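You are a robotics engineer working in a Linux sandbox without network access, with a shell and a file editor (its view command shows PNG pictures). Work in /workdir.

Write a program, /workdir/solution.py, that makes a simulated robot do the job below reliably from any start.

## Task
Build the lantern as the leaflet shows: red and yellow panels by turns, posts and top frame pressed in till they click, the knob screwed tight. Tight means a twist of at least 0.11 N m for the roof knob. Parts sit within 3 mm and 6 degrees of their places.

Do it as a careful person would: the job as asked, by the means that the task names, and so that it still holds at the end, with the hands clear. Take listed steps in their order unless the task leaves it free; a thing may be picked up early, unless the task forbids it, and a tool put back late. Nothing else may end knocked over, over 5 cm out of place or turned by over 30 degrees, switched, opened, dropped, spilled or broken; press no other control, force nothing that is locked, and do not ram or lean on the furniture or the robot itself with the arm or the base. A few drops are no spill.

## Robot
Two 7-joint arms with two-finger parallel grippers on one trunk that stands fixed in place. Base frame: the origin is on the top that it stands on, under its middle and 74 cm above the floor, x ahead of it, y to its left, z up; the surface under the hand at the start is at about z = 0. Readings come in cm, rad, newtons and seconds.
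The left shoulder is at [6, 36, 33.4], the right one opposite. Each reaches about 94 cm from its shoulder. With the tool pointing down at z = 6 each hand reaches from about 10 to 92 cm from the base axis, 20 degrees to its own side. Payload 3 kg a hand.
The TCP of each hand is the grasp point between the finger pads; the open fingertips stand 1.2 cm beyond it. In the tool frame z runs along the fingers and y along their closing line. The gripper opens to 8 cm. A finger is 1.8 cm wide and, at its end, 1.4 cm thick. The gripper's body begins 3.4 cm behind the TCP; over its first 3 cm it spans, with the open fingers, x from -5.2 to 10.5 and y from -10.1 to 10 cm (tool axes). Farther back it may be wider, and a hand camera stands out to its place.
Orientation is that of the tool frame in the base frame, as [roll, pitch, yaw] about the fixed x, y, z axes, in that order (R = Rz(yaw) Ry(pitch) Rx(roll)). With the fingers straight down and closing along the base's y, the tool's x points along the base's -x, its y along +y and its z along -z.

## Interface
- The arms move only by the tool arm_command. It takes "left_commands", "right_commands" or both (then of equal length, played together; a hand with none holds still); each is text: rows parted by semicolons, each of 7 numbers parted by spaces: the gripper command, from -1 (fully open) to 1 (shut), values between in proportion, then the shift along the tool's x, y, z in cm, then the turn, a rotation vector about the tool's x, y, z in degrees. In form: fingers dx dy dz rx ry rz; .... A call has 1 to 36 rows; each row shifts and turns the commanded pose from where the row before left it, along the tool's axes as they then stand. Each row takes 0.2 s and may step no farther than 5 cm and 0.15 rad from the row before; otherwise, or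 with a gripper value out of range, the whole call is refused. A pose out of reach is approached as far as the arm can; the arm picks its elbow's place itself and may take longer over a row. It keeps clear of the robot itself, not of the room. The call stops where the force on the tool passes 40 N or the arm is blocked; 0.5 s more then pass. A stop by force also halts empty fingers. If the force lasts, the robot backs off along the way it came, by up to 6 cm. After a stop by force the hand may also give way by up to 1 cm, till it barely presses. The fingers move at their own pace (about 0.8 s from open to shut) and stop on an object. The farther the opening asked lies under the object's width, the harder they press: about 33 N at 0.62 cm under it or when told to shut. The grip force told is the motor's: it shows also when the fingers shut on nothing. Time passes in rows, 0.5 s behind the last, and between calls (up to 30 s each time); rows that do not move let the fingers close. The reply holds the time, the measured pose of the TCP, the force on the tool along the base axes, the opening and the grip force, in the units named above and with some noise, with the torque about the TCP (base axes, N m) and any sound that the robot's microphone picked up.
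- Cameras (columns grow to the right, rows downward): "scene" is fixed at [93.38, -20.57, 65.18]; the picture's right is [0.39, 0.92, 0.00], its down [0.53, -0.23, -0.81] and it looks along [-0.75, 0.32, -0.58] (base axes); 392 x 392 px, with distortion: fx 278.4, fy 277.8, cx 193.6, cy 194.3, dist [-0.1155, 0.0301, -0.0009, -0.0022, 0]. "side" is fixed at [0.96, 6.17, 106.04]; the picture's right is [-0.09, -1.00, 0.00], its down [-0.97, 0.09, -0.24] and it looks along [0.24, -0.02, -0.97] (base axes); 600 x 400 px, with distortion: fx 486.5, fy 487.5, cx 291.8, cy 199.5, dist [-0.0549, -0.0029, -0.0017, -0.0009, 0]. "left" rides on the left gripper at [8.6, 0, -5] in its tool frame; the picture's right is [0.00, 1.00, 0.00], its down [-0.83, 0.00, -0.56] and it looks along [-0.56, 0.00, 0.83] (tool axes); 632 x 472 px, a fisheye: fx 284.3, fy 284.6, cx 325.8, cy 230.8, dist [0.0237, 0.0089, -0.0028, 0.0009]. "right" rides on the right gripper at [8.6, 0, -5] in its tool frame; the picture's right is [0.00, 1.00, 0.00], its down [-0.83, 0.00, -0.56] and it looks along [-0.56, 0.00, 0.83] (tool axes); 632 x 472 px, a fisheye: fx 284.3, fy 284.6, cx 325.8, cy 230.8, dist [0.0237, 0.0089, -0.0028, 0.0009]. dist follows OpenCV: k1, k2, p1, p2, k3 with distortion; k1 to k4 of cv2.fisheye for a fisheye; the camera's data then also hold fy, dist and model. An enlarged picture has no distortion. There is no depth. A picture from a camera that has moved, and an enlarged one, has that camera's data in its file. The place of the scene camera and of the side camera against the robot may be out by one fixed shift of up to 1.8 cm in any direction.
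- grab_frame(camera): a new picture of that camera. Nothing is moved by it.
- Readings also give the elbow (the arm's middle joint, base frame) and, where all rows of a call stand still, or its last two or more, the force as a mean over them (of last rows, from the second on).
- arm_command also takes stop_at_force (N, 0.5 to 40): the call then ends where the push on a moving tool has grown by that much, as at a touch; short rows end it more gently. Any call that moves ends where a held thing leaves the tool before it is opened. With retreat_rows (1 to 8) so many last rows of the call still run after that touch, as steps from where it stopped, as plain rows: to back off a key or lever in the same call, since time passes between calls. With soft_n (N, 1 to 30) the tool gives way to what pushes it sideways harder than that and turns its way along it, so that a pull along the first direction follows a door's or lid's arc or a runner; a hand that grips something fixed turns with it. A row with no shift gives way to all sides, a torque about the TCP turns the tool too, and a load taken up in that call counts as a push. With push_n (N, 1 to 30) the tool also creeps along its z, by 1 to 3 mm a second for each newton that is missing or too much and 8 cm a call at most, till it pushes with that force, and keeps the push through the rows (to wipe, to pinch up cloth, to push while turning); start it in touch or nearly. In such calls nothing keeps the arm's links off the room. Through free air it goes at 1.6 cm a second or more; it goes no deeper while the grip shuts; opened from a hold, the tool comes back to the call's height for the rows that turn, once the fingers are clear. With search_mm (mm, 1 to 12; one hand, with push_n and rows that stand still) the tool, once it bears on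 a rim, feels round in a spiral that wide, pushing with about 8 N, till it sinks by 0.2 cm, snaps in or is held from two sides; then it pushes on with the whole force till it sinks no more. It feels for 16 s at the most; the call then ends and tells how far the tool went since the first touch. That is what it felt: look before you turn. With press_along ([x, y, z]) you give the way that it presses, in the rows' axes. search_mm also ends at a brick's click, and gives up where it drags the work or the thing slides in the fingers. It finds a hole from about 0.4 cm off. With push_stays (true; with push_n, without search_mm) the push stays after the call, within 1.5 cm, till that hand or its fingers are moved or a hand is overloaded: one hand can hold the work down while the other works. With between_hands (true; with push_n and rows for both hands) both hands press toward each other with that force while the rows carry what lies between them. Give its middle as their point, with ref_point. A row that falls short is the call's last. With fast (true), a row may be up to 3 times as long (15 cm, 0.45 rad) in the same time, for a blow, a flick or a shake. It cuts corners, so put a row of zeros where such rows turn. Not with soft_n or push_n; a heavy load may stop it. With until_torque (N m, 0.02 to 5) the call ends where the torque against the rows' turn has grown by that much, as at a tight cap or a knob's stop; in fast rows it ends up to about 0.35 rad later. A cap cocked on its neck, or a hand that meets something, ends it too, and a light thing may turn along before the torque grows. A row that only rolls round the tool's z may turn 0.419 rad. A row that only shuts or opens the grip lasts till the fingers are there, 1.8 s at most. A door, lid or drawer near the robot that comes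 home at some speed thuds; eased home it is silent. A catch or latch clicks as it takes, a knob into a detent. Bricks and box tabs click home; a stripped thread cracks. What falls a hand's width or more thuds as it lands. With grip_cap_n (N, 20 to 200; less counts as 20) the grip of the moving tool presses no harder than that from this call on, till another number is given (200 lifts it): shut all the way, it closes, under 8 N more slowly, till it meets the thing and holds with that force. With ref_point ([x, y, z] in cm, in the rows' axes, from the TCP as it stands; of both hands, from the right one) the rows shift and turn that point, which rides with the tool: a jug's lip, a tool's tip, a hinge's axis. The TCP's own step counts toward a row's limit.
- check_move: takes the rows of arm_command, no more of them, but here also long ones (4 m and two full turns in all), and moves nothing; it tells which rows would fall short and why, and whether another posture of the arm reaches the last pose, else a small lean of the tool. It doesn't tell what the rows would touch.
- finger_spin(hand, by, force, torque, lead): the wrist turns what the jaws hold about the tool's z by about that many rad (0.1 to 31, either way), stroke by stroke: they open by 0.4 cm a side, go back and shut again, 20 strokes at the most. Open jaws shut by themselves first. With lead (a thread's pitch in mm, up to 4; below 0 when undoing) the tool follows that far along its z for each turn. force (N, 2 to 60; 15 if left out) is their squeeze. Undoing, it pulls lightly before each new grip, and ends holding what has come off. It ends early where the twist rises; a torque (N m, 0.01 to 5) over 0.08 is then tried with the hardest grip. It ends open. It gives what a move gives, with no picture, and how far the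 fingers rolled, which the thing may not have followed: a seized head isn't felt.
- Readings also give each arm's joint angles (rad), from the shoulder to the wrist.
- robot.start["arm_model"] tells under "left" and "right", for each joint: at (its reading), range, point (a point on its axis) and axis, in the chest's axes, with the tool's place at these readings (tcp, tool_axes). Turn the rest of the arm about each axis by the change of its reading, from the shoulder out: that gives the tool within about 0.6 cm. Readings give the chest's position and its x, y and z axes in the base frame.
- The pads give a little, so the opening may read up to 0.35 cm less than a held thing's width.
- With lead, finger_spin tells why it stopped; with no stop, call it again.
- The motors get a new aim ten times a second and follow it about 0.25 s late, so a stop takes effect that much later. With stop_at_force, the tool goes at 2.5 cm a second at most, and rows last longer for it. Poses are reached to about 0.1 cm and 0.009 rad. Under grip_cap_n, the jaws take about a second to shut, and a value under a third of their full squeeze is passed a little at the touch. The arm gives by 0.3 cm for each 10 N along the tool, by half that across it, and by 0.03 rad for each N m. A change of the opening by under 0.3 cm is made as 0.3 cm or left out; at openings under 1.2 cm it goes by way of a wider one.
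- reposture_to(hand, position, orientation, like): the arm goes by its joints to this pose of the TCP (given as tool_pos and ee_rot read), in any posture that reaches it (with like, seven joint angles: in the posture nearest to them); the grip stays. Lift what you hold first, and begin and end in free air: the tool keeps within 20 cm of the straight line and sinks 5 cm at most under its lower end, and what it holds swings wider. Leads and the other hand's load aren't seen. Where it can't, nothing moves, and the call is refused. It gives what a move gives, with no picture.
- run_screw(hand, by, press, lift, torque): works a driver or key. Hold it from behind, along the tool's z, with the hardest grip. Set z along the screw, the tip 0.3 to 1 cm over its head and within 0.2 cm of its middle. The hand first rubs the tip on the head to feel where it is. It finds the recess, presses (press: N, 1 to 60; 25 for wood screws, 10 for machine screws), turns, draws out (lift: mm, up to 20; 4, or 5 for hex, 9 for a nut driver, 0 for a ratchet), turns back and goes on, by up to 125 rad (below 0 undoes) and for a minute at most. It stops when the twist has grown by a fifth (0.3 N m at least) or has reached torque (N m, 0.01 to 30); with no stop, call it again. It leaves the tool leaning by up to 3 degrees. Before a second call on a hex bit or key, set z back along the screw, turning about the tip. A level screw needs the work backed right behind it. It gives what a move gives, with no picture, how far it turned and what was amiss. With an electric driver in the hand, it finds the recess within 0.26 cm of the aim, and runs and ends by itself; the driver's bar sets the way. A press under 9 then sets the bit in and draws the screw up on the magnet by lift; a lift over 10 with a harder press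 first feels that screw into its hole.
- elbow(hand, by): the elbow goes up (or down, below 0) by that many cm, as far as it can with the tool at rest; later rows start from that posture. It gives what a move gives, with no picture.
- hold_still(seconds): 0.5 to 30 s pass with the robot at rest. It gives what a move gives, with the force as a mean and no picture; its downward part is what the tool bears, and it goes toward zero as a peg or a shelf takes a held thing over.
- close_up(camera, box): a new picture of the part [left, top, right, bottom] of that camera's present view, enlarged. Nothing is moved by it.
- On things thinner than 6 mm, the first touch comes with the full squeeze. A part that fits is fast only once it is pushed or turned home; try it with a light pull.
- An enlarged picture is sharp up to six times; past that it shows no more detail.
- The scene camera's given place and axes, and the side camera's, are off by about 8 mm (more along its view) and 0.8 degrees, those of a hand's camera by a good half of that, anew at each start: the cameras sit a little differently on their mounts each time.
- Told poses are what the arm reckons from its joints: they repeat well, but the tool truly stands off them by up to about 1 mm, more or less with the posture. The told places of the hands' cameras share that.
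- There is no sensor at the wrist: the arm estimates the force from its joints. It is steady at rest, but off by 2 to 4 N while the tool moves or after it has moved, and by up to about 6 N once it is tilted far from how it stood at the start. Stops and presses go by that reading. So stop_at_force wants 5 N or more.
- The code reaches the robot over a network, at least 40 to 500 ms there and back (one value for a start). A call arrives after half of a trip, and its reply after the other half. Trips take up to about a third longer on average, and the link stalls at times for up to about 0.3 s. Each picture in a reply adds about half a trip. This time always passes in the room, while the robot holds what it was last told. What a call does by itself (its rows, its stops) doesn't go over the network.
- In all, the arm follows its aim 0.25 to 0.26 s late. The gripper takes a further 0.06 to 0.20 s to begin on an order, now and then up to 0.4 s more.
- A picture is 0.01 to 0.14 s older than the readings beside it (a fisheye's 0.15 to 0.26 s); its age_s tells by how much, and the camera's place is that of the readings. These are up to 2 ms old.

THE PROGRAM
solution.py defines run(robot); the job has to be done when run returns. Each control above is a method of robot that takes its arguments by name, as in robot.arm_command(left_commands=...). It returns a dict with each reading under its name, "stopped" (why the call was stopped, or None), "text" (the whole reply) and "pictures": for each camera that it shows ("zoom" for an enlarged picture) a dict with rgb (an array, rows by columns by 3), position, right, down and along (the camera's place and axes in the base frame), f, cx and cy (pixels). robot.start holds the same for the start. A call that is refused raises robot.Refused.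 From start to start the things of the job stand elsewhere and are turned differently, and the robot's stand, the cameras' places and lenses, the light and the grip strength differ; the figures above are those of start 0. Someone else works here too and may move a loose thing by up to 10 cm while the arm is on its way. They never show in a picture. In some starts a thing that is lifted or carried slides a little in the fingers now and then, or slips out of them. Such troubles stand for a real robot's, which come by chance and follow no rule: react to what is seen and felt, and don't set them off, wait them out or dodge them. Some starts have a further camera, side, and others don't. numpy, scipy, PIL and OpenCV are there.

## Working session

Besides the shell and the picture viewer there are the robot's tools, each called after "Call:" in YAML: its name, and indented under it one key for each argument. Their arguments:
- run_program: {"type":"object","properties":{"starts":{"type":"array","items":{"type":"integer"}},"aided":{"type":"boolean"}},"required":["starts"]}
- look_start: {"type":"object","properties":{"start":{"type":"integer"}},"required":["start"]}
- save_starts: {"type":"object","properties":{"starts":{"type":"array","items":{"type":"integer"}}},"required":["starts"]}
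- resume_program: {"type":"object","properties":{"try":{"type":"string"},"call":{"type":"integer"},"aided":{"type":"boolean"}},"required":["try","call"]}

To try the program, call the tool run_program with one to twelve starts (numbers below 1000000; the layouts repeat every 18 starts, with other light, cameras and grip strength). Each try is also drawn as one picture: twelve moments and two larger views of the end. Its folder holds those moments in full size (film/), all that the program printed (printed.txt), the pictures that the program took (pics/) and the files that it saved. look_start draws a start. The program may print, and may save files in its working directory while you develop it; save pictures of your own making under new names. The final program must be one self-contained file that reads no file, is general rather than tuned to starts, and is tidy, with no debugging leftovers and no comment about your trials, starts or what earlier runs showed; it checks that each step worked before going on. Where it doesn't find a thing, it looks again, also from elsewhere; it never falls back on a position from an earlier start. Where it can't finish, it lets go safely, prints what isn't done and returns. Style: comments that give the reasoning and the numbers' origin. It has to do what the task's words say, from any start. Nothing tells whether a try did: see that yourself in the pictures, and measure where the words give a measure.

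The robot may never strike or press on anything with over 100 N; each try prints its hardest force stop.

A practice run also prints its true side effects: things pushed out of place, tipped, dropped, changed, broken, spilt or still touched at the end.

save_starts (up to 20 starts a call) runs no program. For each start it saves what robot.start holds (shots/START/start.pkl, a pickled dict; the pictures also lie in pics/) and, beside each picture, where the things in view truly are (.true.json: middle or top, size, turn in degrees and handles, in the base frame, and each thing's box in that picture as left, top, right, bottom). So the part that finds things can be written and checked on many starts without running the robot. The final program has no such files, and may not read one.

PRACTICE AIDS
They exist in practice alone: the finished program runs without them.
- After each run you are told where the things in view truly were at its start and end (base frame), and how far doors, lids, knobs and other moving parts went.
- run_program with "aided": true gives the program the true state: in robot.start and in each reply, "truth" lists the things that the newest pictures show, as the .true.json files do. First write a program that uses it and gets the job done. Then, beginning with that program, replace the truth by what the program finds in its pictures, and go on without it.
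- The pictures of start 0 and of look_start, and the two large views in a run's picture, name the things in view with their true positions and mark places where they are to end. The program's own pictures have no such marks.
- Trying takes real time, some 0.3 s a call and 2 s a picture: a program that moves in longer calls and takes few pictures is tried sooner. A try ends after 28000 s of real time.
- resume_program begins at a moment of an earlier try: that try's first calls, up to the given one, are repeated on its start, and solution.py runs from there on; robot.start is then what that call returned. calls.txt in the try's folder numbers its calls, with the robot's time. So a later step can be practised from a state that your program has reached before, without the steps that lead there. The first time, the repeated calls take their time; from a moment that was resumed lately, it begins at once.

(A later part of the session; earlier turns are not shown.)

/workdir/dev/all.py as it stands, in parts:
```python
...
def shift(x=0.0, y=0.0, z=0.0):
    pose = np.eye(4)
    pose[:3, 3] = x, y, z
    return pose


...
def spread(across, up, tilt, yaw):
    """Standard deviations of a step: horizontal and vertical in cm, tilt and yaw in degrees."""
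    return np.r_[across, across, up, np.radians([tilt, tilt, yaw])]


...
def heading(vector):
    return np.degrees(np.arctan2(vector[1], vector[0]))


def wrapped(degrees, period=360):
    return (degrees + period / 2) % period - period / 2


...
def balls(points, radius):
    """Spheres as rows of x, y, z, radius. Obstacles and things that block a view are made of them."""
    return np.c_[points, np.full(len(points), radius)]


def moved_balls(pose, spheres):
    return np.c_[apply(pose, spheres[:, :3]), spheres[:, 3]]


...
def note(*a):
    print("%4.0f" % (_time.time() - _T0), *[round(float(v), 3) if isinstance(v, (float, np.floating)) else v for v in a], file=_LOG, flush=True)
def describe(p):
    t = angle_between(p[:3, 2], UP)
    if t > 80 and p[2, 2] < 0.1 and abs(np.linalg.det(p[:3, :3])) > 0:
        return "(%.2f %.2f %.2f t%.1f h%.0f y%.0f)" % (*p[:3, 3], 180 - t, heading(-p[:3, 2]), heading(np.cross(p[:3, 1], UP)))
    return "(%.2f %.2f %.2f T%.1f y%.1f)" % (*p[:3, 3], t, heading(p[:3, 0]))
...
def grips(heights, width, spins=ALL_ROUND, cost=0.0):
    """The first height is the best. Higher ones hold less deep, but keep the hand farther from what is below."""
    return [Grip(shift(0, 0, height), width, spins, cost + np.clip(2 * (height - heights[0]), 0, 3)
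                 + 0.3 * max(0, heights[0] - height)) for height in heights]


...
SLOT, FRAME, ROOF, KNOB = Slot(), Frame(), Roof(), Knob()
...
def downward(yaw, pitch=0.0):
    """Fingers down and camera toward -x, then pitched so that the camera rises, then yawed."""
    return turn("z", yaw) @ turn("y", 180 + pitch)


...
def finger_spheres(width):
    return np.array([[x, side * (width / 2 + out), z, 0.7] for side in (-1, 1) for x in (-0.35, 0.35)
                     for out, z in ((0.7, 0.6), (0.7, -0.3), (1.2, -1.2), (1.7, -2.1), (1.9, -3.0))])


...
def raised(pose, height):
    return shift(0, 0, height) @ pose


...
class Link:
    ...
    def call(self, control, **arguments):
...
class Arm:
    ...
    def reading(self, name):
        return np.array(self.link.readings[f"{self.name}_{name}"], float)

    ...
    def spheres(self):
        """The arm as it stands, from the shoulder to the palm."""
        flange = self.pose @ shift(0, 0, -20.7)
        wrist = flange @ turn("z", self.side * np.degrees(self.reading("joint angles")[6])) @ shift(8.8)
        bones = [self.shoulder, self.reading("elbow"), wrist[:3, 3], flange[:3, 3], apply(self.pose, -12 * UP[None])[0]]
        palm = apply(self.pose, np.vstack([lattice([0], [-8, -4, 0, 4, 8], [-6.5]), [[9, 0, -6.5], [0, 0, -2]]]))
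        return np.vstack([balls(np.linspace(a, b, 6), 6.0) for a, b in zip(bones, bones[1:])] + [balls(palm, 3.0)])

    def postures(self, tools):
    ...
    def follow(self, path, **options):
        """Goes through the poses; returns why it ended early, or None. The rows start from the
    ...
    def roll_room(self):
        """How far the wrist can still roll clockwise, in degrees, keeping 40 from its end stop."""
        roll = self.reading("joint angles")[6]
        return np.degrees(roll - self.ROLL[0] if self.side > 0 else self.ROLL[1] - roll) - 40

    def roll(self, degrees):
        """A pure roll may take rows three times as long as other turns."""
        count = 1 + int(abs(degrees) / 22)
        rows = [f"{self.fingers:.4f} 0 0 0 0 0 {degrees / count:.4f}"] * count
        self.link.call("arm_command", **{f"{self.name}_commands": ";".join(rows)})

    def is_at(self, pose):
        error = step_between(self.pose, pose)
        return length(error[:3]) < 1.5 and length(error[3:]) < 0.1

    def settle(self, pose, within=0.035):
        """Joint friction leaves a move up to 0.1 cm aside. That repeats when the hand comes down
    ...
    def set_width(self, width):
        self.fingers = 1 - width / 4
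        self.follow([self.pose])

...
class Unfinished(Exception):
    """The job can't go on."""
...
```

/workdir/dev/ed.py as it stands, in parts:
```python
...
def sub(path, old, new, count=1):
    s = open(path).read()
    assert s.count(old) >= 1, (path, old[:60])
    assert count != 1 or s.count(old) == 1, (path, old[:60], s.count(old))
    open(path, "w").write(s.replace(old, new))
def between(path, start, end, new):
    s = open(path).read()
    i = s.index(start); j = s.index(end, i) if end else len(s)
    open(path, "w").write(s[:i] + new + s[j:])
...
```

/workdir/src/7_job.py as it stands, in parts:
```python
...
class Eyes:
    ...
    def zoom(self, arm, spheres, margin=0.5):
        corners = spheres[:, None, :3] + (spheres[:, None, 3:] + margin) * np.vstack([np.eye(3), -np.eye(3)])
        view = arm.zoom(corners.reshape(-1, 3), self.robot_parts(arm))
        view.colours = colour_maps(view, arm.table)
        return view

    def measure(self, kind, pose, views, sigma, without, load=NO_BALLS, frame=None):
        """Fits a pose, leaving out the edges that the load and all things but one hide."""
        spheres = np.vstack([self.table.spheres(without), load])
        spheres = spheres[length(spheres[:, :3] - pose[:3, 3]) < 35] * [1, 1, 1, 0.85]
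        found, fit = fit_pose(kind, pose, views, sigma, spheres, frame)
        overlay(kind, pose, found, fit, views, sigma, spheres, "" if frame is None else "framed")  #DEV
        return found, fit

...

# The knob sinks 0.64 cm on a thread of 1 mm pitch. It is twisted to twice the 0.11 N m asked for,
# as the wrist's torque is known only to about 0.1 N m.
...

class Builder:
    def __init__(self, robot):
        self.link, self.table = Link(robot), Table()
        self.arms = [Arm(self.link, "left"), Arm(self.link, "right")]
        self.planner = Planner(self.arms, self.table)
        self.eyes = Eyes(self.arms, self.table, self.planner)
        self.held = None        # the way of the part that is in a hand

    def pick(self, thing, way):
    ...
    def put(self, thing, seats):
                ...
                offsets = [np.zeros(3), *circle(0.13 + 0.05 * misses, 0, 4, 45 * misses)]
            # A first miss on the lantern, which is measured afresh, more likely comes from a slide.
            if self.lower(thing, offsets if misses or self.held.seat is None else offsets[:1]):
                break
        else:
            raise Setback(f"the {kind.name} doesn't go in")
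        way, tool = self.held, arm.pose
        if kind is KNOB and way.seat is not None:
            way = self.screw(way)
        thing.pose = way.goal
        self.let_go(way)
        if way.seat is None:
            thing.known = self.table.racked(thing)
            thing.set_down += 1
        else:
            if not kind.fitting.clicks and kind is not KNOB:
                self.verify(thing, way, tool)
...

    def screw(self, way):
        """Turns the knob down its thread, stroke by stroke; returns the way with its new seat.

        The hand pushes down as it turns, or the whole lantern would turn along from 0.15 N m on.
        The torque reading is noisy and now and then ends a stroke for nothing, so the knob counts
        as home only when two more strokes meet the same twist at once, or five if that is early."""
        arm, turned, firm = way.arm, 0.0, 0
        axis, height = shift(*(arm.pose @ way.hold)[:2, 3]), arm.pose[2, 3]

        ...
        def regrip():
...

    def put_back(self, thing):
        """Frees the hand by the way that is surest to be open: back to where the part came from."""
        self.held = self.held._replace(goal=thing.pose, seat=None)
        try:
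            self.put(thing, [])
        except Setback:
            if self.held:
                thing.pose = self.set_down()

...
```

```bash
cd /workdir; for s in 118 117 109 115 120 125; do echo == $s; grep -A1 "gripped knob" runs/039_start$s/log.txt | tail -2 | cut -c1-150; grep " stroke\| regrip" runs/039_start$s/log.txt | cut -c1-150 | awk 'NR<=5'; grep " stroke" runs/039_start$s/log.txt | cut -c1-150 | tail -6; done; grep -h "grasp_force" runs/039_start118/calls.txt | head -3
```

```text
== 118
1214 gripped knob 2.52 [-0.061  0.     0.032]
1221 travel left (30.72 4.15 22.85 t0.1 h-148 y-176) [ 0.016 -0.026 -0.123  0.006  0.006 -0.002] None via z23
1280  stroke 51.215 53.973 0.0 None (30.85 4.14 20.25 t8.2 h137 y134) [-0.19  0.43  0.  ] [-3.3  4.8  7.1] 2.48 []
1291  regrip (30.63 4.15 20.19 t0.2 h-137 y15) 2.52
1313  stroke 224.019 214.286 53.973 None (30.94 3.68 20.10 t0.4 h97 y151) [-0.19  0.25 -0.01] [ 5.1 -5.2  8.5] 2.52 []
1334  regrip (30.66 4.10 20.22 t0.2 h110 y20) 2.54
1351  stroke 229.92 215.088 268.259 None (30.62 3.96 20.01 t0.1 h14 y156) [-0.15  0.29 -0.09] [-1.  -7.   9.9] 2.54 []
1565  stroke 230.493 216.865 1585.775 None (30.72 4.02 19.69 t0.4 h106 y154) [-0.06  0.49  0.02] [ 2.4 -0.3 11. ] 2.48 []
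1590  stroke 231.41 224.37 1802.64 None (30.65 4.09 19.67 t0.4 h26 y148) [ 0.02  0.21 -0.03] [-0.4  0.3  9.1] 2.56 []
1610  stroke 231.41 142.781 2027.01 stopped in row 24  (30.69 4.04 19.53 t0.2 h42 y-129) [-0.12  0.17 -0.07] [-0.1  1.9  1.7] 2.48 []
1619  stroke 233.587 0.859 2169.791 stopped in row 3 ( (30.64 4.08 19.57 t0.1 h-70 y20) [-0.24  0.   -0.03] [-1.9  1.7  3.4] 2.48 []
1627  stroke 237.598 5.787 2170.651 stopped in row 4 ( (30.71 4.09 19.62 t0.0 h109 y19) [ 0.01  0.03 -0.02] [-1.5 -1.1  2.5] 2.48 []
1632  stroke 231.811 19.824 2176.437 None (30.76 4.11 19.50 t0.1 h-170 y-2) [-0.06  0.16  0.22] [-0.5  1.8 11.7] 2.56 []
== 117
1180 gripped knob 2.54 [ 0.04   0.    -0.038]
1184 travel left (27.45 5.58 22.79 t0.2 h-92 y2) [-0.07   0.037  0.174  0.    -0.    -0.   ] None via z23
1225  stroke 210.497 197.957 0.0 None (27.44 5.68 20.16 t2.6 h-19 y152) [-0.01  0.08 -0.12] [-3.9  2.5  8.8] 2.52 []
1233  regrip (27.48 5.65 20.42 t0.1 h-21 y18) 2.46
1268  stroke 226.826 208.729 197.957 None (27.67 5.53 20.37 t0.3 h159 y154) [ 0.   -0.04 -0.04] [ 1.8  6.7 10.5] 2.46 []
1279  regrip (27.48 5.55 20.39 t0.3 h-95 y14) 2.52
1294  stroke 224.707 209.989 406.685 None (27.66 5.53 20.40 t1.2 h110 y150) [-0.24 -0.04  0.  ] [ 2.2 -5.4  9.6] 2.52 []
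1456  stroke 224.821 40.795 1667.937 stopped in row 9 ( (27.56 5.55 19.96 t0.4 h-104 y-31) [-0.18  0.2   0.08] [-0.9 -0.2  2.1] 2.48 []
1483  stroke 234.218 216.406 1708.732 None (27.52 5.57 19.83 t0.4 h140 y153) [-0.16  0.12  0.07] [-2.3  3.1  8.7] 2.52 []
1514  stroke 224.821 133.9 1925.138 stopped in row 23  (27.52 5.61 19.85 t0.5 h153 y-130) [-0.22  0.06 -0.1 ] [-1.4  0.2  0.9] 2.46 []
1526  stroke 228.202 12.089 2059.038 stopped in row 4 ( (27.50 5.60 19.94 t0.2 h26 y5) [-0.08 -0.02 -0.26] [-3.1  0.8  1.7] 2.46 []
1532  stroke 237.025 1.203 2071.128 stopped in row 3 ( (27.49 5.63 19.86 t0.5 h178 y25) [-0.16 -0.26 -0.07] [-3.1  1.9  0.8] 2.52 []
1535  stroke 235.822 19.194 2072.331 None (27.49 5.62 19.70 t0.6 h158 y5) [0.08 0.01 0.19] [-3.7  5.2  9.7] 2.48 []
== 109
1219 gripped knob 2.51 [-0.038 -0.    -0.02 ]
1225 travel left (41.18 0.34 22.76 t0.1 h-147 y8) [-0.113 -0.055 -0.113  0.002  0.002 -0.005] None via z26
1261  stroke 223.618 176.815 0.0 stopped in row 27  (41.10 0.30 20.15 t0.4 h129 y-169) [ 0.17 -0.1   0.02] [ 0.5 -0.2  0.6] 2.48 []
1269  regrip (41.28 0.33 20.22 t0.3 h-67 y23) 2.53
1286  stroke 238.343 230.616 176.815 None (41.18 0.30 20.14 t0.2 h-0 y152) [ 0.23 -0.13 -0.18] [-5.2  2.2  8.3] 2.53 []
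1295  regrip (41.30 0.34 20.13 t0.2 h-180 y22) 2.48
1305  stroke 237.598 65.661 407.43 stopped in row 11  (41.32 0.23 20.12 t0.4 h123 y-44) [ 0.08 -0.01  0.02] [ 0.3 -1.6 -0.4] 2.48 []
1566  stroke 237.713 229.584 1739.844 None (41.31 0.27 19.58 t0.2 h145 y151) [-0.06 -0.09 -0.11] [0.5 2.9 9.9] 2.53 []
1579  stroke 237.426 21.085 1969.428 stopped in row 5 ( (41.34 0.27 19.62 t0.3 h163 y0) [-0.18 -0.22  0.02] [0.3 0.5 0. ] 2.48 []
1609  stroke 238.114 213.312 1990.513 stopped in row 33  (41.32 0.32 19.53 t0.1 h129 y168) [ 0.02 -0.13 -0.23] [-1.   0.7  1.1] 2.48 []
1620  stroke 237.197 2.292 2203.825 stopped in row 3 ( (41.36 0.43 19.51 t0.1 h160 y19) [ 0.03 -0.23 -0.08] [-0.5  2.8  1.3] 2.48 []
1630  stroke 237.426 2.807 2206.117 stopped in row 3 ( (41.29 0.36 19.54 t0.2 h171 y18) [ 0.33 -0.23 -0.06] [-0.9 -0.6  0.3] 2.48 []
1638  stroke 234.619 20.684 2208.924 None (41.26 0.33 19.54 t0.1 h139 y-2) [ 0.18 -0.09 -0.03] [-6.4  3.3 12.5] 2.55 []
== 115
1329 gripped knob 2.49 [ 0.04   0.    -0.011]
1338 travel left (33.10 -5.00 22.77 t0.1 h-39 y31) [ 0.054  0.088  0.153 -0.004 -0.003  0.005] None via z23
1430  stroke 256.219 224.084 0.0 stopped in row 34  (33.16 -4.88 20.27 t0.4 h153 y166) [-0.01 -0.24 -0.01] [-2.3  0.5  0.4] 2.49 []
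1439  regrip (33.10 -4.89 20.34 t0.2 h-140 y12) 2.49
1462  stroke 238.114 231.475 224.084 None (33.15 -4.91 20.25 t0.3 h51 y141) [ 0.09 -0.17 -0.02] [-1.7  1.7  9.5] 2.49 []
1469  regrip (33.10 -4.91 20.24 t0.2 h-146 y12) 2.52
1486  stroke 238.916 169.08 455.559 stopped in row 26  (33.15 -4.92 20.19 t0.4 h29 y-156) [-0.2  -0.28 -0.01] [-0.5  0.4  2. ] 2.52 []
1639  stroke 238.343 231.246 1693.95 None (33.09 -4.90 19.74 t0.6 h93 y141) [ 0.15 -0.38 -0.19] [-0.5 -0.3  7.6] 2.49 []
1697  stroke 238.228 229.813 1925.195 None (33.12 -4.96 19.61 t0.4 h-144 y141) [-0.07 -0.09 -0.17] [-2.6 -3.6 12. ] 2.52 []
1714  stroke 237.598 52.655 2155.009 stopped in row 10  (33.14 -4.94 19.54 t0.1 h100 y-42) [-0.06 -0.19 -0.4 ] [ 0.2 -0.3  1.2] 2.49 []
1721  stroke 238.228 1.432 2207.664 stopped in row 3 ( (33.06 -4.90 19.68 t0.2 h19 y10) [ 0.03 -0.09 -0.3 ] [-0.5  1.2  0.8] 2.52 []
1730  stroke 238.4 1.261 2209.096 stopped in row 3 ( (33.07 -4.88 19.66 t0.3 h-174 y10) [-0.01 -0.22 -0.05] [-1.4  0.2  0.3] 2.52 []
1734  stroke 237.14 20.798 2210.357 None (33.01 -4.83 19.45 t0.2 h175 y-11) [ 0.09 -0.07 -0.05] [-6.5  6.4 12.5] 2.49 []
== 120
1386 gripped knob 2.53 [ 0.055  0.    -0.048]
1391 travel left (32.43 -0.95 22.86 t0.1 h-136 y-163) [ 0.047  0.069  0.211 -0.005  0.002  0.005] None via z23
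1422  stroke 59.523 56.093 0.0 None (32.38 -1.01 20.20 t0.1 h158 y141) [-0.04 -0.08 -0.02] [-0.2  2.3  9.7] 2.53 []
1430  regrip (32.40 -0.98 20.21 t0.1 h106 y16) 2.5
1446  stroke 236.911 230.1 56.093 None (32.38 -1.03 20.15 t0.1 h-24 y145) [-0.12  0.1   0.01] [-1.8  6.1  9.7] 2.48 []
1457  regrip (32.40 -1.02 20.12 t0.2 h78 y17) 2.48
1504  stroke 237.312 229.069 286.192 None (32.40 -1.04 20.03 t0.5 h179 y146) [-0.31  0.17  0.02] [-1.7  4.7  9.6] 2.48 []
1675  stroke 237.312 229.813 1666.448 None (32.48 -1.06 19.74 t0.6 h142 y145) [ 0.13  0.06 -0.07] [-0.3 -0.1  9.8] 2.48 []
1726  stroke 236.911 230.616 1896.261 None (32.51 -1.06 19.69 t0.3 h-18 y145) [ 0.02 -0.08  0.01] [-4.7  0.7 11.3] 2.52 []
1742  stroke 237.942 61.02 2126.877 stopped in row 11  (32.45 -0.99 19.63 t0.5 h162 y-45) [ 0.11 -0.19 -0.12] [-1.   0.4  0.1] 2.53 []
1750  stroke 237.999 2.005 2187.897 stopped in row 3 ( (32.44 -0.98 19.58 t0.2 h166 y14) [ 0.   -0.2   0.04] [-1.4  2.1  0.1] 2.52 []
1757  stroke 237.713 4.698 2189.902 stopped in row 4 ( (32.40 -0.98 19.57 t0.1 h-5 y12) [-0.1  -0.06  0.18] [ 0.   2.5 -0.7] 2.48 []
1762  stroke 233.014 20.225 2194.6 None (32.48 -1.02 19.51 t0.2 h-167 y-9) [-0.1  -0.21  0.29] [-4.6  4.6  9.7] 2.52 []
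== 125
1477 gripped knob 2.52 [ 0.048  0.    -0.039]
1482 travel right (27.77 -5.47 22.78 t0.2 h113 y66) [-0.133 -0.139  0.211  0.002  0.001  0.003] None via z23
1522  stroke 99.515 89.84 0.0 None (27.82 -5.65 20.17 t0.6 h-0 y-32) [-0.14 -0.03  0.07] [-4.1 -2.6 11.1] 2.52 []
1531  regrip (27.81 -5.61 20.14 t0.1 h55 y-163) 2.49
1550  stroke 222.587 203.457 89.84 None (27.79 -5.57 20.07 t0.3 h177 y-20) [-0.22  0.05  0.02] [-2.8 -4.1 14.1] 2.46 []
1555  regrip (27.83 -5.58 20.18 t0.4 h-125 y-161) 2.52
1569  stroke 224.076 209.588 293.297 None (27.74 -5.57 20.04 t0.5 h2 y-25) [-0.44 -0.05  0.09] [1.7 3.  7.8] 2.49 []
1728  stroke 225.509 210.505 1580.275 None (27.93 -5.60 19.67 t0.2 h-174 y-22) [-0.21  0.11 -0.12] [ 4.6 -3.1 12.3] 2.52 []
1752  stroke 225.222 211.192 1790.78 None (27.91 -5.55 19.60 t0.2 h-175 y-23) [-0.09  0.04 -0.06] [ 0.9 -3.2  9.2] 2.46 []
1768  stroke 224.878 71.047 2001.972 stopped in row 14  (27.83 -5.56 19.48 t0.1 h-144 y126) [-0.19 -0.04 -0.2 ] [-0.4  0.6  0. ] 2.49 []
1774  stroke 233.988 0.573 2073.019 stopped in row 3 ( (27.77 -5.62 19.66 t0.2 h58 y-150) [-0.16  0.16 -0.13] [-1.2  0.7  3.7] 2.49 []
1781  stroke 237.598 3.495 2073.592 stopped in row 3 ( (27.83 -5.61 19.54 t0.1 h69 y-150) [-0.1   0.08 -0.17] [0.3 2.1 0.6] 2.49 []
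1784  stroke 234.103 19.309 2077.087 None (27.77 -5.59 19.44 t0.0 h-80 y-170) [-0.38  0.06  0.16] [-3.8 -1.  11.3] 2.55 []
```

```bash
cd /workdir; sed -n '/gripped knob/,/ regrip/p' runs/039_start118/log.txt | cut -c1-190; echo; for s in 117 109 115 120 125; do echo == $s; sed -n '/gripped knob/,/ stroke/p' runs/039_start$s/log.txt | grep "knob fr\|touch\|pressed" | cut -c1-190; done
```

```text
1099 gripped knob 2.48 [-0.034  0.     0.015]
1109 travel left (40.65 53.85 4.59 t55.0 h15 y15) [ 0.356 -0.018 -0.122  0.003  0.003 -0.003] None via z26
1111   fit#88 knob framed (39.65 53.99 2.94 T20.1 y179.4) step [ 0.01 -0.04  0.03] [ 0.  -0.  -0.2] share 0.19 n8 dbt [0.1  0.04 0.06]
1139 travel right (32.31 41.74 18.34 t45.0 h-120 y-120) [ 0.165 -0.05   0.     0.001  0.    -0.001] None via z47
1143 LOOSE right (32.19 41.76 18.32 t45.0 h-120 y-120) (41.19 41.76 23.72 t45.0 h-120 y-120)
1155 LOOSE right (41.24 41.68 23.70 t45.0 h-120 y-120) (47.60 35.32 19.20 t45.0 h-120 y-120)
1161 LOOSE right (47.52 35.36 19.25 t45.0 h-120 y-120) (56.52 35.36 27.15 t45.0 h-120 y-120)
1173   fit#89 knob framed (39.65 53.98 2.92 T19.8 y179.4) step [-0.01 -0.04  0.03] [ 0.   0.3 -0. ] share 0.49 n43 dbt [0.08 0.04 0.06]
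1173   fit#90 knob framed (39.62 53.97 2.85 T18.7 y179.4) step [-0.07 -0.04  0.08] [0.  1.4 0.4] share 0.52 n43 dbt [0.13 0.04 0.09]
1173   fit#91 knob framed (39.68 53.77 2.69 T19.0 y178.1) step [ 1.   -0.06 -0.74] [0.1 1.7 4.9] share 0.46 n38 dbt [0.14 0.04 0.1 ]
1175     settle [ 0.012 -0.005  0.033 -0.003 -0.004 -0.006]
1176     settle [-0.038 -0.045  0.003 -0.004  0.004  0.004]
1178     settle [ 0.022  0.015  0.003  0.004 -0.002  0.006]
1179     settle [-0.038  0.015  0.013 -0.005  0.005 -0.005]
1181    ! 853 arm_command ['stopped in row 1 (left hand): the force on the tool changed by as much as was asked; the commanded pose now li']
1181  touch -0.083 [0. 0.] [ 0.008 -0.035] [-2.3 -0.3 -1.1]
1184 ===== knob (40.00 54.00 0.29 T20.0 y179.1) 1392.1 call 856
1188 travel left (41.71 55.21 13.89 t0.0 h-150 y30) [-0.01  -0.122 -0.044  0.007 -0.001 -0.002] None via z26
1190 seek knob (39.84 53.88 -0.00 T0.0 y-8.1) 0.714
1195 travel left (40.51 53.87 13.82 t15.0 h30 y-150) [-0.017  0.035 -0.047  0.003 -0.002 -0.001] None via z26
1197 seek knob (39.87 53.86 0.00 T0.0 y15.0) 0.697
1199   fit#92 knob framed (39.89 53.61 -0.02 T0.0 y-3.4) step [-0.09 -0.04 -0.02] [ 0.  0. -0.] share 0.95 n88 dbt [0.03 0.02 0.06]
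1199 identify knob (39.89 53.61 -0.02 T0.0 y-3.4) 0.946 0.855 #92
1199 twisted [ 1.239 -0.138 -1.744  2.578 -0.173  0.813 -2.967]
1203 UNTWIST left (42.02 53.74 39.98 t0.2 h88 y27) [-0.476 -0.492  0.016  2.388  0.01   1.246  0.007]
1204 WAY 0.3 left (39.89 53.61 1.43 t0.0 h-37 y-33) -> (30.66 4.15 20.31 t0.1 h-148 y-176) True 2.55
1207 travel left (39.89 53.60 8.43 t0.0 h-37 y-33) [-0.007 -0.136 -0.013 -0.003  0.003 -0.001] None via z40
1209   fit#93 knob  (39.92 53.66 -0.02 T0.0 y-3.4) step [0.03 0.05 0.  ] [-0. -0. -0.] share 0.90 n46 dbt [0.04 0.03 0.05]
1210     settle [-0.038 -0.051 -0.013 -0.004 -0.002 -0.001]
1212     settle [-0.038  0.099  0.017  0.006 -0.001 -0.002]
1213     settle [ 0.052 -0.031 -0.033 -0.004 -0.003  0.   ]
1214 gripped knob 2.52 [-0.061  0.     0.032]
1221 travel left (30.72 4.15 22.85 t0.1 h-148 y-176) [ 0.016 -0.026 -0.123  0.006  0.006 -0.002] None via z23
1224   fit#94 knob framed (30.64 4.09 21.49 T0.5 y-146.0) step [-0.01  0.08 -0.01] [-0.  -0.1 -0.1] share 0.47 n21 dbt [0.08 0.03 0.05]
1232 travel right (52.46 -8.32 38.23 t65.0 h-30 y-30) [ 0.05  -0.059  0.046  0.001  0.001  0.003] None via z38
1239   fit#95 knob framed (30.63 4.12 21.51 T0.4 y-146.1) step [-0.01  0.05 -0.03] [-0.1 -0.4 -0. ] share 0.31 n32 dbt [0.08 0.03 0.05]
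1240   fit#96 knob framed (30.55 4.10 21.49 T3.0 y-145.7) step [-0.02  0.07 -0.  ] [-0.  -3.4 -0.3] share 0.41 n41 dbt [0.11 0.03 0.07]
1240   fit#97 knob framed (30.48 4.09 21.45 T3.5 y-145.3) step [ 0.04  0.07 -1.46] [-0.1 -3.9 -0.8] share 0.52 n53 dbt [0.11 0.03 0.06]
1241   fit#98 lantern  (30.71 4.10 -0.01 T0.1 y33.7) step [-0.01 -0.07 -0.04] [ 0. -0.  0.] share 0.90 n112 dbt [0.04 0.04 0.03]
1243     settle [ 0.026  0.008 -0.011  0.    -0.005 -0.   ]
1245    ! 898 arm_command ['stopped in row 1 (left hand): the force on the tool changed by as much as was asked; the commanded pose now li']
1245  touch 0.321 [0. 0.] [-0.036 -0.048] [ 1.6 -0.3 -1.5]
1251   fit#99 knob framed (30.78 3.98 21.26 T0.3 y-146.2) step [0.02 0.04 0.02] [ 0.  -0.1 -0. ] share 0.67 n32 dbt [0.08 0.02 0.05]
1259 travel right (52.58 -8.49 38.02 t65.0 h-30 y-30) [-0.06   0.012  0.086  0.002  0.003  0.002] None via z38
1267   fit#100 knob framed (30.80 3.99 21.28 T0.7 y-146.2) step [ 0.05  0.02 -0.01] [-0.  -0.6 -0.1] share 0.51 n55 dbt [0.07 0.02 0.05]
1267   fit#101 knob framed (30.80 3.96 21.33 T4.3 y-145.6) step [ 0.15  0.05 -0.04] [-0.  -4.1 -0.6] share 0.56 n57 dbt [0.1  0.02 0.06]
1267   fit#102 knob framed (30.68 3.98 21.24 T4.3 y-145.6) step [ 0.23  0.02 -1.44] [-0.  -4.2 -0.5] share 0.57 n57 dbt [0.1  0.03 0.06]
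1269   fit#103 lantern  (30.73 4.09 0.00 T0.2 y33.7) step [ 0.01 -0.03  0.02] [ 0. -0.  0.] share 0.91 n114 dbt [0.04 0.04 0.03]
1271     settle [ 0.069  0.023 -0.061  0.    -0.002  0.008]
1273     settle [ 0.019 -0.017 -0.011  0.    -0.002 -0.002]
1275    ! 916 arm_command ['stopped in row 1 (left hand): the force on the tool changed by as much as was asked; the commanded pose now li']
1275  touch -0.159 [0. 0.] [-0.039  0.057] [ 0.3  2.2 -3. ]
1280  stroke 51.215 53.973 0.0 None (30.85 4.14 20.25 t8.2 h137 y134) [-0.19  0.43  0.  ] [-3.3  4.8  7.1] 2.48 []
1287     settle [ 0.021 -0.01   0.004 -0.005  0.004  0.008]
1287     settle [ 0.011  0.05  -0.026 -0.005 -0.004  0.   ]
1288     settle [ 0.011  0.    -0.016  0.006 -0.002 -0.   ]
1289     settle [ 0.061 -0.05   0.034 -0.001  0.003 -0.   ]
1291  regrip (30.63 4.15 20.19 t0.2 h-137 y15) 2.52

== 117
1123   fit#91 knob framed (39.71 54.12 2.61 T10.2 y-119.8) step [0.   0.04 0.  ] [-0.  -0.   0.2] share 0.25 n9 dbt [0.09 0.04 0.06]
1141   fit#92 knob framed (39.70 54.14 2.63 T10.2 y-119.9) step [ 0.01  0.05 -0.02] [-0.1  0.   0.3] share 0.15 n12 dbt [0.09 0.05 0.06]
1142   fit#93 knob framed (39.60 54.01 2.98 T6.9 y-122.0) step [ 0.22  0.06 -0.15] [-0.1  4.2  4. ] share 0.30 n23 dbt [0.16 0.05 0.1 ]
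1142   fit#94 knob framed (39.86 54.37 1.54 T10.8 y-118.6) step [ 0.18  0.04 -0.48] [-0.1 -0.4 -2.2] share 0.18 n15 dbt [0.29 0.05 0.17]
1149  touch 0.204 [0. 0.] [-0.072  0.003] [ 0.1 -3.8  1.2]
1169   fit#95 knob framed (41.15 54.50 1.18 t89.9 h28 y-152) step [-0.24 -0.14 -0.1 ] [ 0.  -0.1  3.7] share 0.25 n36 dbt [0.04 0.03 0.06]
1169   fit#96 knob framed (40.18 54.01 -0.01 T0.1 y-3.6) step [-0.05 -0.05 -0.01] [ 0.  0. -0.] share 0.98 n89 dbt [0.03 0.02 0.06]
1186   fit#98 knob framed (27.46 5.49 21.18 T0.3 y46.7) step [ 0.03 -0.05  0.02] [-0.   0.1 -0. ] share 0.63 n31 dbt [0.08 0.02 0.05]
1199   fit#99 knob framed (27.48 5.49 21.16 T0.4 y46.7) step [ 0.01 -0.05  0.04] [-0.   0.3 -0. ] share 0.39 n43 dbt [0.06 0.02 0.04]
1199   fit#100 knob framed (27.38 5.49 21.17 T3.0 y46.7) step [ 0.03 -0.05  0.03] [-0.1  3.   0. ] share 0.46 n51 dbt [0.07 0.02 0.05]
1199   fit#101 knob framed (28.43 5.63 20.57 T3.9 y46.8) step [-0.74  0.06 -0.87] [-0.1 -3.9 -0.1] share 0.25 n28 dbt [0.1  0.03 0.06]
1211  touch 0.189 [0. 0.] [0.006 0.036] [-3.2  1.2 -0.2]
== 109
1146   fit#88 knob framed (36.90 27.04 3.53 T20.0 y165.1) step [-0.    0.01 -0.04] [-0. -0. -0.] share 0.17 n7 dbt [0.09 0.04 0.06]
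1173   fit#89 knob framed (36.89 27.03 3.52 T20.1 y165.1) step [ 0.   -0.   -0.03] [-0.  -0.1 -0.1] share 0.26 n23 dbt [0.08 0.04 0.06]
1173   fit#90 knob framed (36.85 27.11 3.67 T17.8 y166.4) step [ 0.11 -0.01 -0.13] [-0.   2.6 -3.6] share 0.35 n29 dbt [0.13 0.03 0.08]
1173   fit#91 knob framed (36.95 27.24 3.38 T16.7 y166.9) step [ 0.9   0.03 -1.06] [-0.   4.  -4.8] share 0.41 n36 dbt [0.16 0.04 0.09]
1182  touch -0.061 [0. 0.] [ 0.016 -0.028] [2.4 4.8 0.3]
1201   fit#92 knob framed (37.14 27.52 0.60 T0.2 y-2.8) step [ 0.17 -0.02 -0.  ] [-0.2 -0.  -0. ] share 0.94 n83 dbt [0.02 0.02 0.07]
1230   fit#94 knob framed (41.33 0.41 21.38 T0.3 y-81.3) step [0.02 0.01 0.03] [-0.  -0.1 -0. ] share 0.83 n40 dbt [0.07 0.02 0.05]
1236  touch -0.057 [0. 0.] [-0.004  0.05 ] [-2.4  3.7 -1.3]
== 115
1194   fit#104 knob framed (35.89 17.40 4.44 t90.0 h-150 y30) step [-0.03  0.05 -0.01] [-0.  -0.   0.2] share 0.84 n53 dbt [0.06 0.02 0.04]
1203  touch 0.008 [0. 0.] [-0.015  0.013] [0.2 0.3 1. ]
1222   fit#105 knob framed (35.68 17.86 1.87 t90.0 h-150 y30) step [-0.07 -0.06 -0.01] [-0.   0.   2.4] share 0.96 n131 dbt [0.04 0.02 0.05]
1282   fit#107 knob framed (40.15 45.01 2.73 T20.0 y-165.3) step [-0.09  0.03 -0.06] [-0.   0.1 -0.2] share 0.85 n35 dbt [0.08 0.02 0.05]
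1287  touch -0.06 [0. 0.] [0.003 0.008] [-1.  -0.2  1.8]
1316   fit#108 knob framed (39.97 44.97 -0.02 T0.0 y-1.8) step [ 0.01 -0.   -0.02] [-0.  0. -0.] share 0.95 n88 dbt [0.04 0.01 0.06]
1340   fit#110 knob framed (33.04 -5.11 21.16 T0.3 y135.4) step [-0.02 -0.02  0.02] [ 0.   0.1 -0. ] share 0.77 n34 dbt [0.08 0.02 0.05]
1356   fit#111 knob framed (33.07 -5.08 21.15 T0.3 y135.4) step [-0.05 -0.01  0.03] [ 0.  -0.1 -0. ] share 0.71 n51 dbt [0.07 0.02 0.05]
1356   fit#112 knob framed (33.12 -5.04 21.11 T0.4 y135.4) step [-0.1  -0.01  0.07] [-0.  -0.4 -0. ] share 0.68 n49 dbt [0.09 0.02 0.06]
1356   fit#113 knob framed (33.13 -5.04 20.13 T1.6 y135.4) step [-0.04 -0.   -0.45] [ 0.  -1.6  0. ] share 0.21 n21 dbt [0.13 0.03 0.06]
1369  touch 0.342 [0. 0.] [-0.011  0.007] [-0.9 -1.2 -0.8]
1376   fit#115 knob framed (33.16 -4.88 21.36 T0.2 y136.0) step [-0.02 -0.01  0.03] [0. 0. 0.] share 0.77 n34 dbt [0.08 0.02 0.05]
1393   fit#116 knob framed (33.16 -4.87 21.37 T0.1 y136.0) step [-0.02 -0.    0.02] [-0. -0. -0.] share 0.68 n50 dbt [0.07 0.02 0.05]
1393   fit#117 knob framed (33.19 -4.85 21.35 T0.2 y136.0) step [-0.06  0.    0.05] [-0.  -0.3 -0. ] share 0.66 n49 dbt [0.08 0.02 0.06]
1393   fit#118 knob framed (33.23 -4.82 20.39 T2.4 y136.0) step [ 0.02  0.01 -0.49] [-0.  -2.6 -0. ] share 0.19 n19 dbt [0.14 0.03 0.07]
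1404  touch 0.027 [0. 0.] [-0.08   0.033] [-2.2  0.9 -4.3]
== 120
1315   fit#86 knob framed (43.10 47.92 3.03 T20.3 y-150.2) step [ 0.02  0.05 -0.05] [-0.  -0.2 -0.1] share 0.55 n22 dbt [0.09 0.02 0.05]
1344   fit#87 knob framed (43.13 47.94 3.04 T20.3 y-150.2) step [ 0.    0.05 -0.09] [-0.  -0.2 -0.2] share 0.53 n43 dbt [0.09 0.02 0.04]
1344   fit#88 knob framed (43.12 47.97 3.29 T25.8 y-149.8) step [ 0.26  0.05 -0.13] [-0.  -5.7 -1.4] share 0.52 n44 dbt [0.11 0.03 0.07]
1344   fit#89 knob framed (43.14 47.98 3.00 T20.6 y-149.8) step [ 1.12  0.03 -1.03] [-0.  -0.5 -1.2] share 0.49 n41 dbt [0.15 0.04 0.09]
1352  touch 0.041 [0. 0.] [-0.005  0.005] [-0.3  2.   0.7]
1374   fit#90 knob framed (43.15 48.10 -0.03 T0.1 y-5.8) step [-0.11 -0.03 -0.03] [0.1 0.  0. ] share 0.93 n83 dbt [0.03 0.02 0.06]
1394   fit#92 knob framed (32.40 -0.99 21.25 T0.5 y-87.9) step [-0.05 -0.   -0.  ] [ 0.  0. -0.] share 0.74 n37 dbt [0.08 0.02 0.05]
1409   fit#93 knob framed (32.46 -0.95 21.31 T0.5 y-87.9) step [ 0.02 -0.02 -0.06] [ 0.   0.1 -0. ] share 0.50 n45 dbt [0.07 0.02 0.05]
1409   fit#94 knob framed (32.36 -0.98 21.33 T4.2 y-87.6) step [ 0.02 -0.02 -0.08] [-0.  -4.4 -0.2] share 0.45 n40 dbt [0.09 0.02 0.07]
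1409   fit#95 knob framed (32.48 -0.98 20.24 T0.7 y-88.0) step [ 0.02  0.01 -0.49] [-0.   0.3  0. ] share 0.20 n25 dbt [0.14 0.03 0.07]
1415  touch 0.097 [0. 0.] [0.057 0.004] [ 0.6  2.7 -2.3]
== 125
1185   fit#98 knob framed (45.98 -50.97 2.64 T10.0 y164.8) step [-0.01  0.02 -0.02] [-0. -0. -0.] share 0.30 n14 dbt [0.09 0.04 0.06]
1210   fit#99 knob framed (45.99 -50.97 2.64 T10.1 y164.8) step [-0.    0.01 -0.02] [-0.   0.1 -0. ] share 0.37 n33 dbt [0.07 0.04 0.05]
1210   fit#100 knob framed (46.03 -50.98 2.72 T12.1 y166.3) step [-0.05  0.03 -0.1 ] [ 0.   2.  -1.8] share 0.35 n33 dbt [0.08 0.03 0.06]
1210   fit#101 knob framed (46.01 -50.97 2.73 T10.6 y165.4) step [-0.69  0.03 -1.46] [-0.   0.6 -0.7] share 0.36 n34 dbt [0.11 0.04 0.06]
1215  touch -0.103 [0. 0.] [-0.008  0.006] [-0.8  1.7  1.9]
1240   fit#102 knob framed (46.00 -51.00 -0.01 T0.0 y-6.2) step [ 0.01 -0.01 -0.01] [ 0.  0. -0.] share 0.98 n84 dbt [0.02 0.03 0.06]
1270   fit#104 knob framed (45.25 -52.43 1.27 t89.9 h57 y-123) step [ 0.01 -0.01 -0.01] [ 0.1 -0.   4.1] share 0.51 n68 dbt [0.03 0.03 0.06]
1270   fit#105 knob framed (45.26 -52.43 1.27 t89.9 h57 y-123) step [ 0.03  0.   -0.01] [ 0.1 -0.1  8. ] share 0.50 n66 dbt [0.03 0.04 0.06]
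1271   fit#106 knob framed (45.26 -52.55 1.74 t68.8 h55 y49) step [0.02 0.01 0.17] [ 5.4 -3.5 -0.6] share 0.93 n132 dbt [0.03 0.03 0.08]
1304   fit#108 knob framed (44.95 -51.57 4.00 t89.6 h-150 y30) step [-0.04 -0.02 -0.05] [-0.   0.3 -0.1] share 0.63 n26 dbt [0.08 0.03 0.04]
1324   fit#109 knob framed (44.91 -51.59 4.00 t89.4 h-150 y30) step [ 0.01 -0.   -0.06] [-0.   0.5 -0.4] share 0.67 n56 dbt [0.06 0.03 0.03]
1324   fit#110 knob framed (44.89 -51.61 4.02 t88.2 h-150 y30) step [ 0.03 -0.01 -0.06] [-0.   1.7 -0.6] share 0.69 n59 dbt [0.08 0.03 0.04]
1324   fit#111 knob framed (44.88 -51.62 4.02 t88.1 h-150 y30) step [-0.51 -0.   -1.46] [ 0.   1.8 -0.6] share 0.68 n55 dbt [0.09 0.03 0.05]
1331  touch -0.057 [0. 0.] [-0.014 -0.056] [-0.1  0.   1.5]
1356   fit#112 knob framed (44.71 -51.61 1.27 t89.9 h-151 y29) step [-0.06 -0.04 -0.01] [-0.   0.  -2.1] share 0.97 n133 dbt [0.02 0.02 0.06]
1399   fit#114 knob framed (45.96 -51.06 2.93 T19.8 y164.8) step [-0.11  0.04 -0.12] [ 0.  -0.2 -0.2] share 0.78 n35 dbt [0.08 0.03 0.05]
1437   fit#115 knob framed (45.97 -51.06 2.93 T19.8 y164.8) step [-0.11  0.03 -0.12] [ 0.  -0.2 -0.2] share 0.63 n54 dbt [0.06 0.02 0.04]
1437   fit#116 knob framed (45.96 -51.05 2.95 T19.7 y165.9) step [-0.12  0.04 -0.14] [ 0.  -0.4 -1.5] share 0.66 n59 dbt [0.08 0.02 0.05]
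1437   fit#117 knob framed (46.34 -51.14 1.96 T20.7 y165.4) step [ 0.04  0.03 -0.74] [-0.   0.6 -0.9] share 0.28 n26 dbt [0.12 0.03 0.05]
1441  touch -0.033 [0. 0.] [ 0.001 -0.041] [-0.4  1.7 -0.9]
1464   fit#118 knob framed (45.99 -51.04 -0.01 T0.1 y-3.9) step [-0.02 -0.01 -0.01] [-0.1  0.1 -0. ] share 0.93 n81 dbt [0.02 0.02 0.06]
1484   fit#120 knob framed (27.92 -5.39 21.17 T0.4 y35.8) step [-0.    0.   -0.01] [ 0. -0.  0.] share 0.76 n32 dbt [0.08 0.02 0.05]
1501   fit#121 knob framed (27.93 -5.35 21.15 T0.3 y35.8) step [-0.04  0.    0.02] [ 0. -0.  0.] share 0.44 n45 dbt [0.06 0.02 0.04]
1501   fit#122 knob framed (27.95 -5.31 21.13 T0.4 y35.8) step [-0.08  0.    0.04] [-0.  -0.4  0. ] share 0.45 n46 dbt [0.08 0.02 0.05]
1501   fit#123 knob framed (28.01 -5.15 20.07 T1.3 y35.8) step [-0.19  0.01 -0.4 ] [-0.  -1.4 -0. ] share 0.16 n20 dbt [0.18 0.03 0.07]
1512  touch -0.092 [0. 0.] [-0.028 -0.008] [-1.2  0.9  1.5]
```

```bash
cd /workdir; cat dev/m.py; python3 dev/m.py 039_start118:95 039_start118:97 039_start117:99 039_start120:93
```

```text
import sys,cv2,numpy as np
ims=[]
for a in sys.argv[1:]:
    r,n=a.split(':'); im=cv2.imread(f'/workdir/runs/{r}/fit{int(n):03d}.jpg'); h=im.shape[0]
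    im=cv2.resize(im,None,fx=400/h,fy=400/h)[:,:800]; im=np.pad(im,((0,0),(0,800-im.shape[1]),(0,0))); cv2.putText(im,a,(5,20),0,0.6,(255,255,0),2); ims.append(im)
ims+=[ims[0]*0]*(len(ims)%2)
cv2.imwrite('/workdir/view/a.png',np.vstack([np.hstack(ims[k:k+2]) for k in range(0,len(ims),2)]))
```

View /workdir/view/a.png

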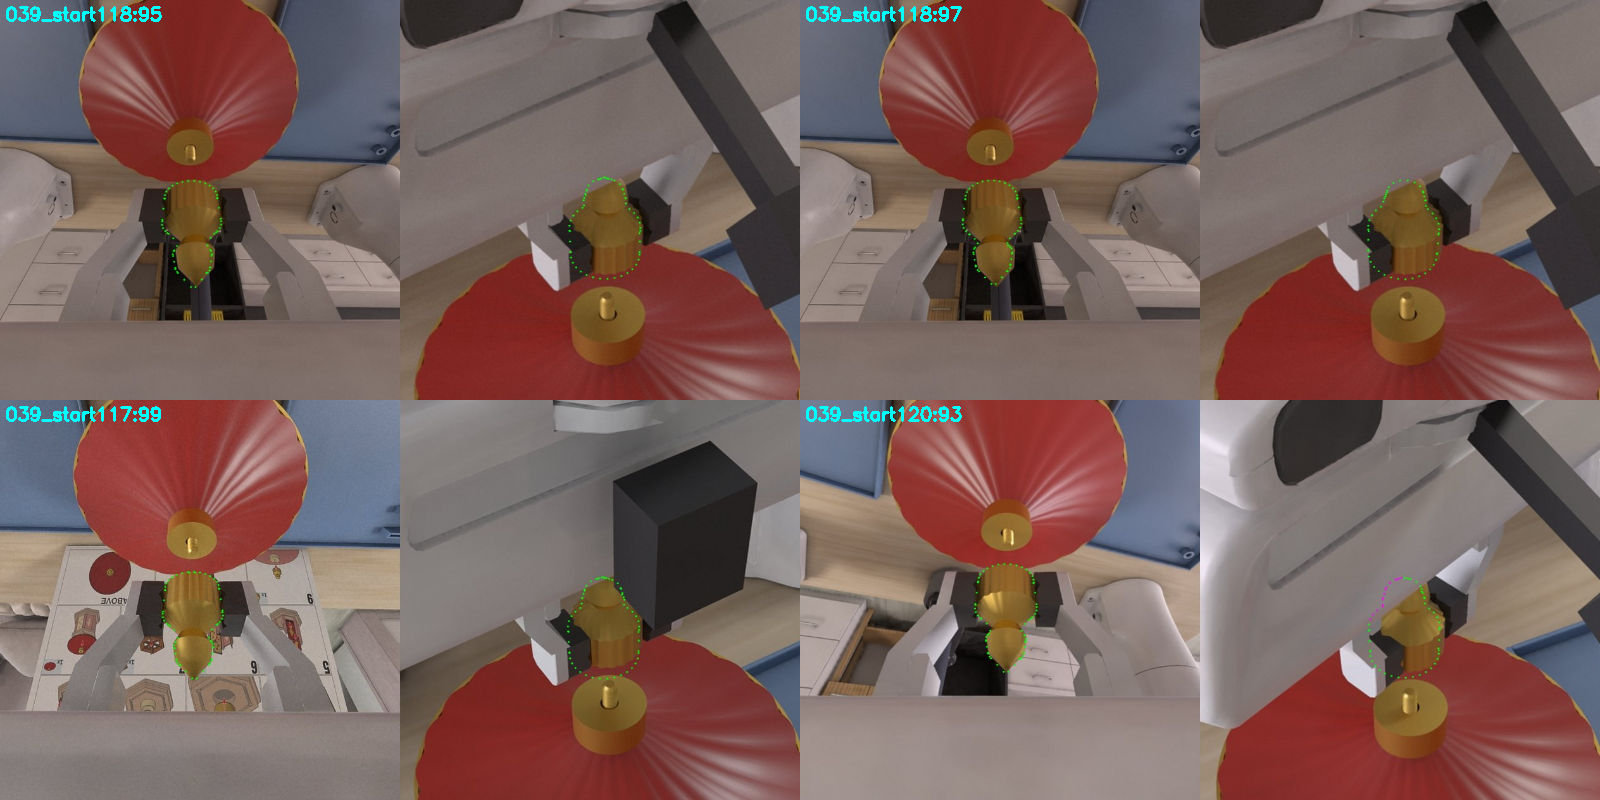

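```bash
cd /workdir; cp -r src src_bak8; cat dev/ed.py; cat > /tmp/e.py <<'EOF'
exec(open("dev/ed.py").read())
between(A, "    def roll(self, degrees):", "    def is_at(self, pose):", '''    def roll(self, degrees, pace=22, pause=0, **options):
        """Rolls round the tool's axis by `pace` degrees a row, after a pause of so many rows.
        Returns how far the hand has turned clockwise, and whether it was stopped."""
        count, start = 1 + int(abs(degrees) / pace), heading(self.pose[:3, 0])
        rows = [f"{self.fingers:.4f} 0 0 0 0 0 {angle:.4f}" for angle in [0] * pause + [degrees / count] * count]
        reply = self.link.call("arm_command", **{f"{self.name}_commands": ";".join(rows)}, **options)
        return degrees / 2 + wrapped(start - heading(self.pose[:3, 0]) - degrees / 2), bool(reply["stopped"])

''')
between(J, "    def screw(self, way):", "    def put_back(self, thing):", '''    def regrip(self, thing, way, sunk):
        """Lets go of the knob, rolls back, and takes it again right on its axis."""
        arm = way.arm
        arm.set_width(way.width + 0.8)
        arm.follow([raised(arm.pose, 1.5)])      # half of that only takes the push off
        arm.roll(arm.roll_room() - STROKE)
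        thing.pose = shift(*thing.pose[:2, 3], way.goal[2, 3] - sunk)
        pose, fit = self.eyes.measure(KNOB, thing.pose, [self.eyes.zoom(arm, thing.spheres)],
                                      spread(0.15, 0.03, 0.05, 0.05), thing)
        if fit.share > 0.6:
            thing.pose = pose
        tool = shift(*thing.pose[:3, 3]) @ KNOB.grips[0].frame @ downward(heading(-arm.pose[:3, 0]))
        arm.follow([tool])
        arm.settle(tool, 0.05)
        arm.set_width(0)
        note(" regrip", describe(arm.pose), arm.width, describe(pose), fit.share)  #DEV
        if abs(arm.width - way.width) > 0.3:
            raise Unfinished("the knob isn't between the fingers")

    def screw(self, thing, way):
        """Turns the knob down its thread, stroke by stroke; returns the way with its new seat.

        The lantern weighs only 4 N. It would turn along from 0.15 N m on, and rocking it by half a
        degree tips the panels in their slots. So the hand presses it down and gives way sideways.
        The torque reading is noisy and now and then ends a stroke for nothing, so the knob counts
        as home only when two more strokes meet the same twist at once, or five if that is early."""
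        arm, turned, firm = way.arm, 0.0, 0
        arm.roll(0, pause=5, push_n=10, soft_n=GIVE, press_along=[float(v) for v in -arm.pose[2, :3]])
        note(" pushed", describe(arm.pose), describe(arm.pose @ way.hold), describe(way.goal), arm.reading("contact_force"))  #DEV
        thing.pose = way.goal
        for _ in range(30):
            self.regrip(thing, way, THREAD_DEPTH * min(1.0, turned / THREAD_TURN))
            gained, stopped = arm.roll(min(STROKE, arm.roll_room()), 7, 3, push_n=PUSH, soft_n=GIVE, until_torque=TWIST)
            note(" stroke", gained, turned, stopped, describe(arm.pose), arm.reading("wrist_torque"), arm.reading("contact_force"), arm.width)  #DEV
            turned += gained
            firm = firm + 1 if stopped and gained < 22 else int(stopped)
            if firm >= (3 if turned > 0.88 * THREAD_TURN else 6):
                break
        else:
            raise Unfinished("the knob doesn't get tight")
        # A last pull, which needs no sensing: squeezing with 20 N, the jaws slip at about 0.29 N m.
        arm.roll(25, 7, 3, push_n=10, soft_n=GIVE, grip_cap_n=20)
        note(" pulled", describe(arm.pose), arm.reading("wrist_torque"), arm.reading("contact_force"), arm.width)  #DEV
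        seat = raised(way.seat, -THREAD_DEPTH)
        return way._replace(seat=seat, goal=self.table.lantern.pose @ seat)

''')
sub(J, "way = self.screw(way)", "way = self.screw(thing, way)")
between(J, "# The knob sinks 0.64", "class Builder:", '''# The knob sinks 0.62 cm on a thread of 1 mm pitch. It is twisted to twice the 0.11 N m asked for,
# as the wrist's torque is known only to about 0.1 N m.
THREAD_DEPTH, THREAD_TURN, TWIST = 0.62, 2200, 0.22
STROKE = 224        # degrees; the wrist can roll that far, and it fills one call
PUSH, GIVE = 20, 3  # N; so pressed down, the lantern rocks only from 9 N across the knob


''')
sub(A, '''        return np.vstack([balls(np.linspace(a, b, 6), 6.0) for a, b in zip(bones, bones[1:])] + [balls(palm, 3.0)])''',
 '''        return np.vstack([balls(np.linspace(a, b, 6), 6.0) for a, b in zip(bones, bones[1:])]
                         + [balls(palm, 3.0), moved_balls(self.pose, finger_spheres(self.width))])''')
sub(A, '"""The arm as it stands, from the shoulder to the palm."""', '"""The arm as it stands, from the shoulder to the fingers."""')
EOF
python3 /tmp/e.py; grep -n "\.roll(" src/*.py; cp dev/bench.txt /tmp/b1.py; python3 dev/build.py resume 039_start117 895 /tmp/b1.py
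```

```text
import re
def sub(path, old, new, count=1):
    s = open(path).read()
    assert s.count(old) >= 1, (path, old[:60])
    assert count != 1 or s.count(old) == 1, (path, old[:60], s.count(old))
    open(path, "w").write(s.replace(old, new))
def between(path, start, end, new):
    s = open(path).read()
    i = s.index(start); j = s.index(end, i) if end else len(s)
    open(path, "w").write(s[:i] + new + s[j:])
V, K, F, A, P, J = ["src/%s.py" % n for n in ("2_vision", "3_kinds", "4_finding", "5_arm", "6_planner", "7_job")]
src/7_job.py:501:        arm.roll(arm.roll_room() - STROKE)
src/7_job.py:523:        arm.roll(0, pause=5, push_n=10, soft_n=GIVE, press_along=[float(v) for v in -arm.pose[2, :3]])
src/7_job.py:528:            gained, stopped = arm.roll(min(STROKE, arm.roll_room()), 7, 3, push_n=PUSH, soft_n=GIVE, until_torque=TWIST)
src/7_job.py:537:        arm.roll(25, 7, 3, push_n=10, soft_n=GIVE, grip_cap_n=20)
2609 lines
```

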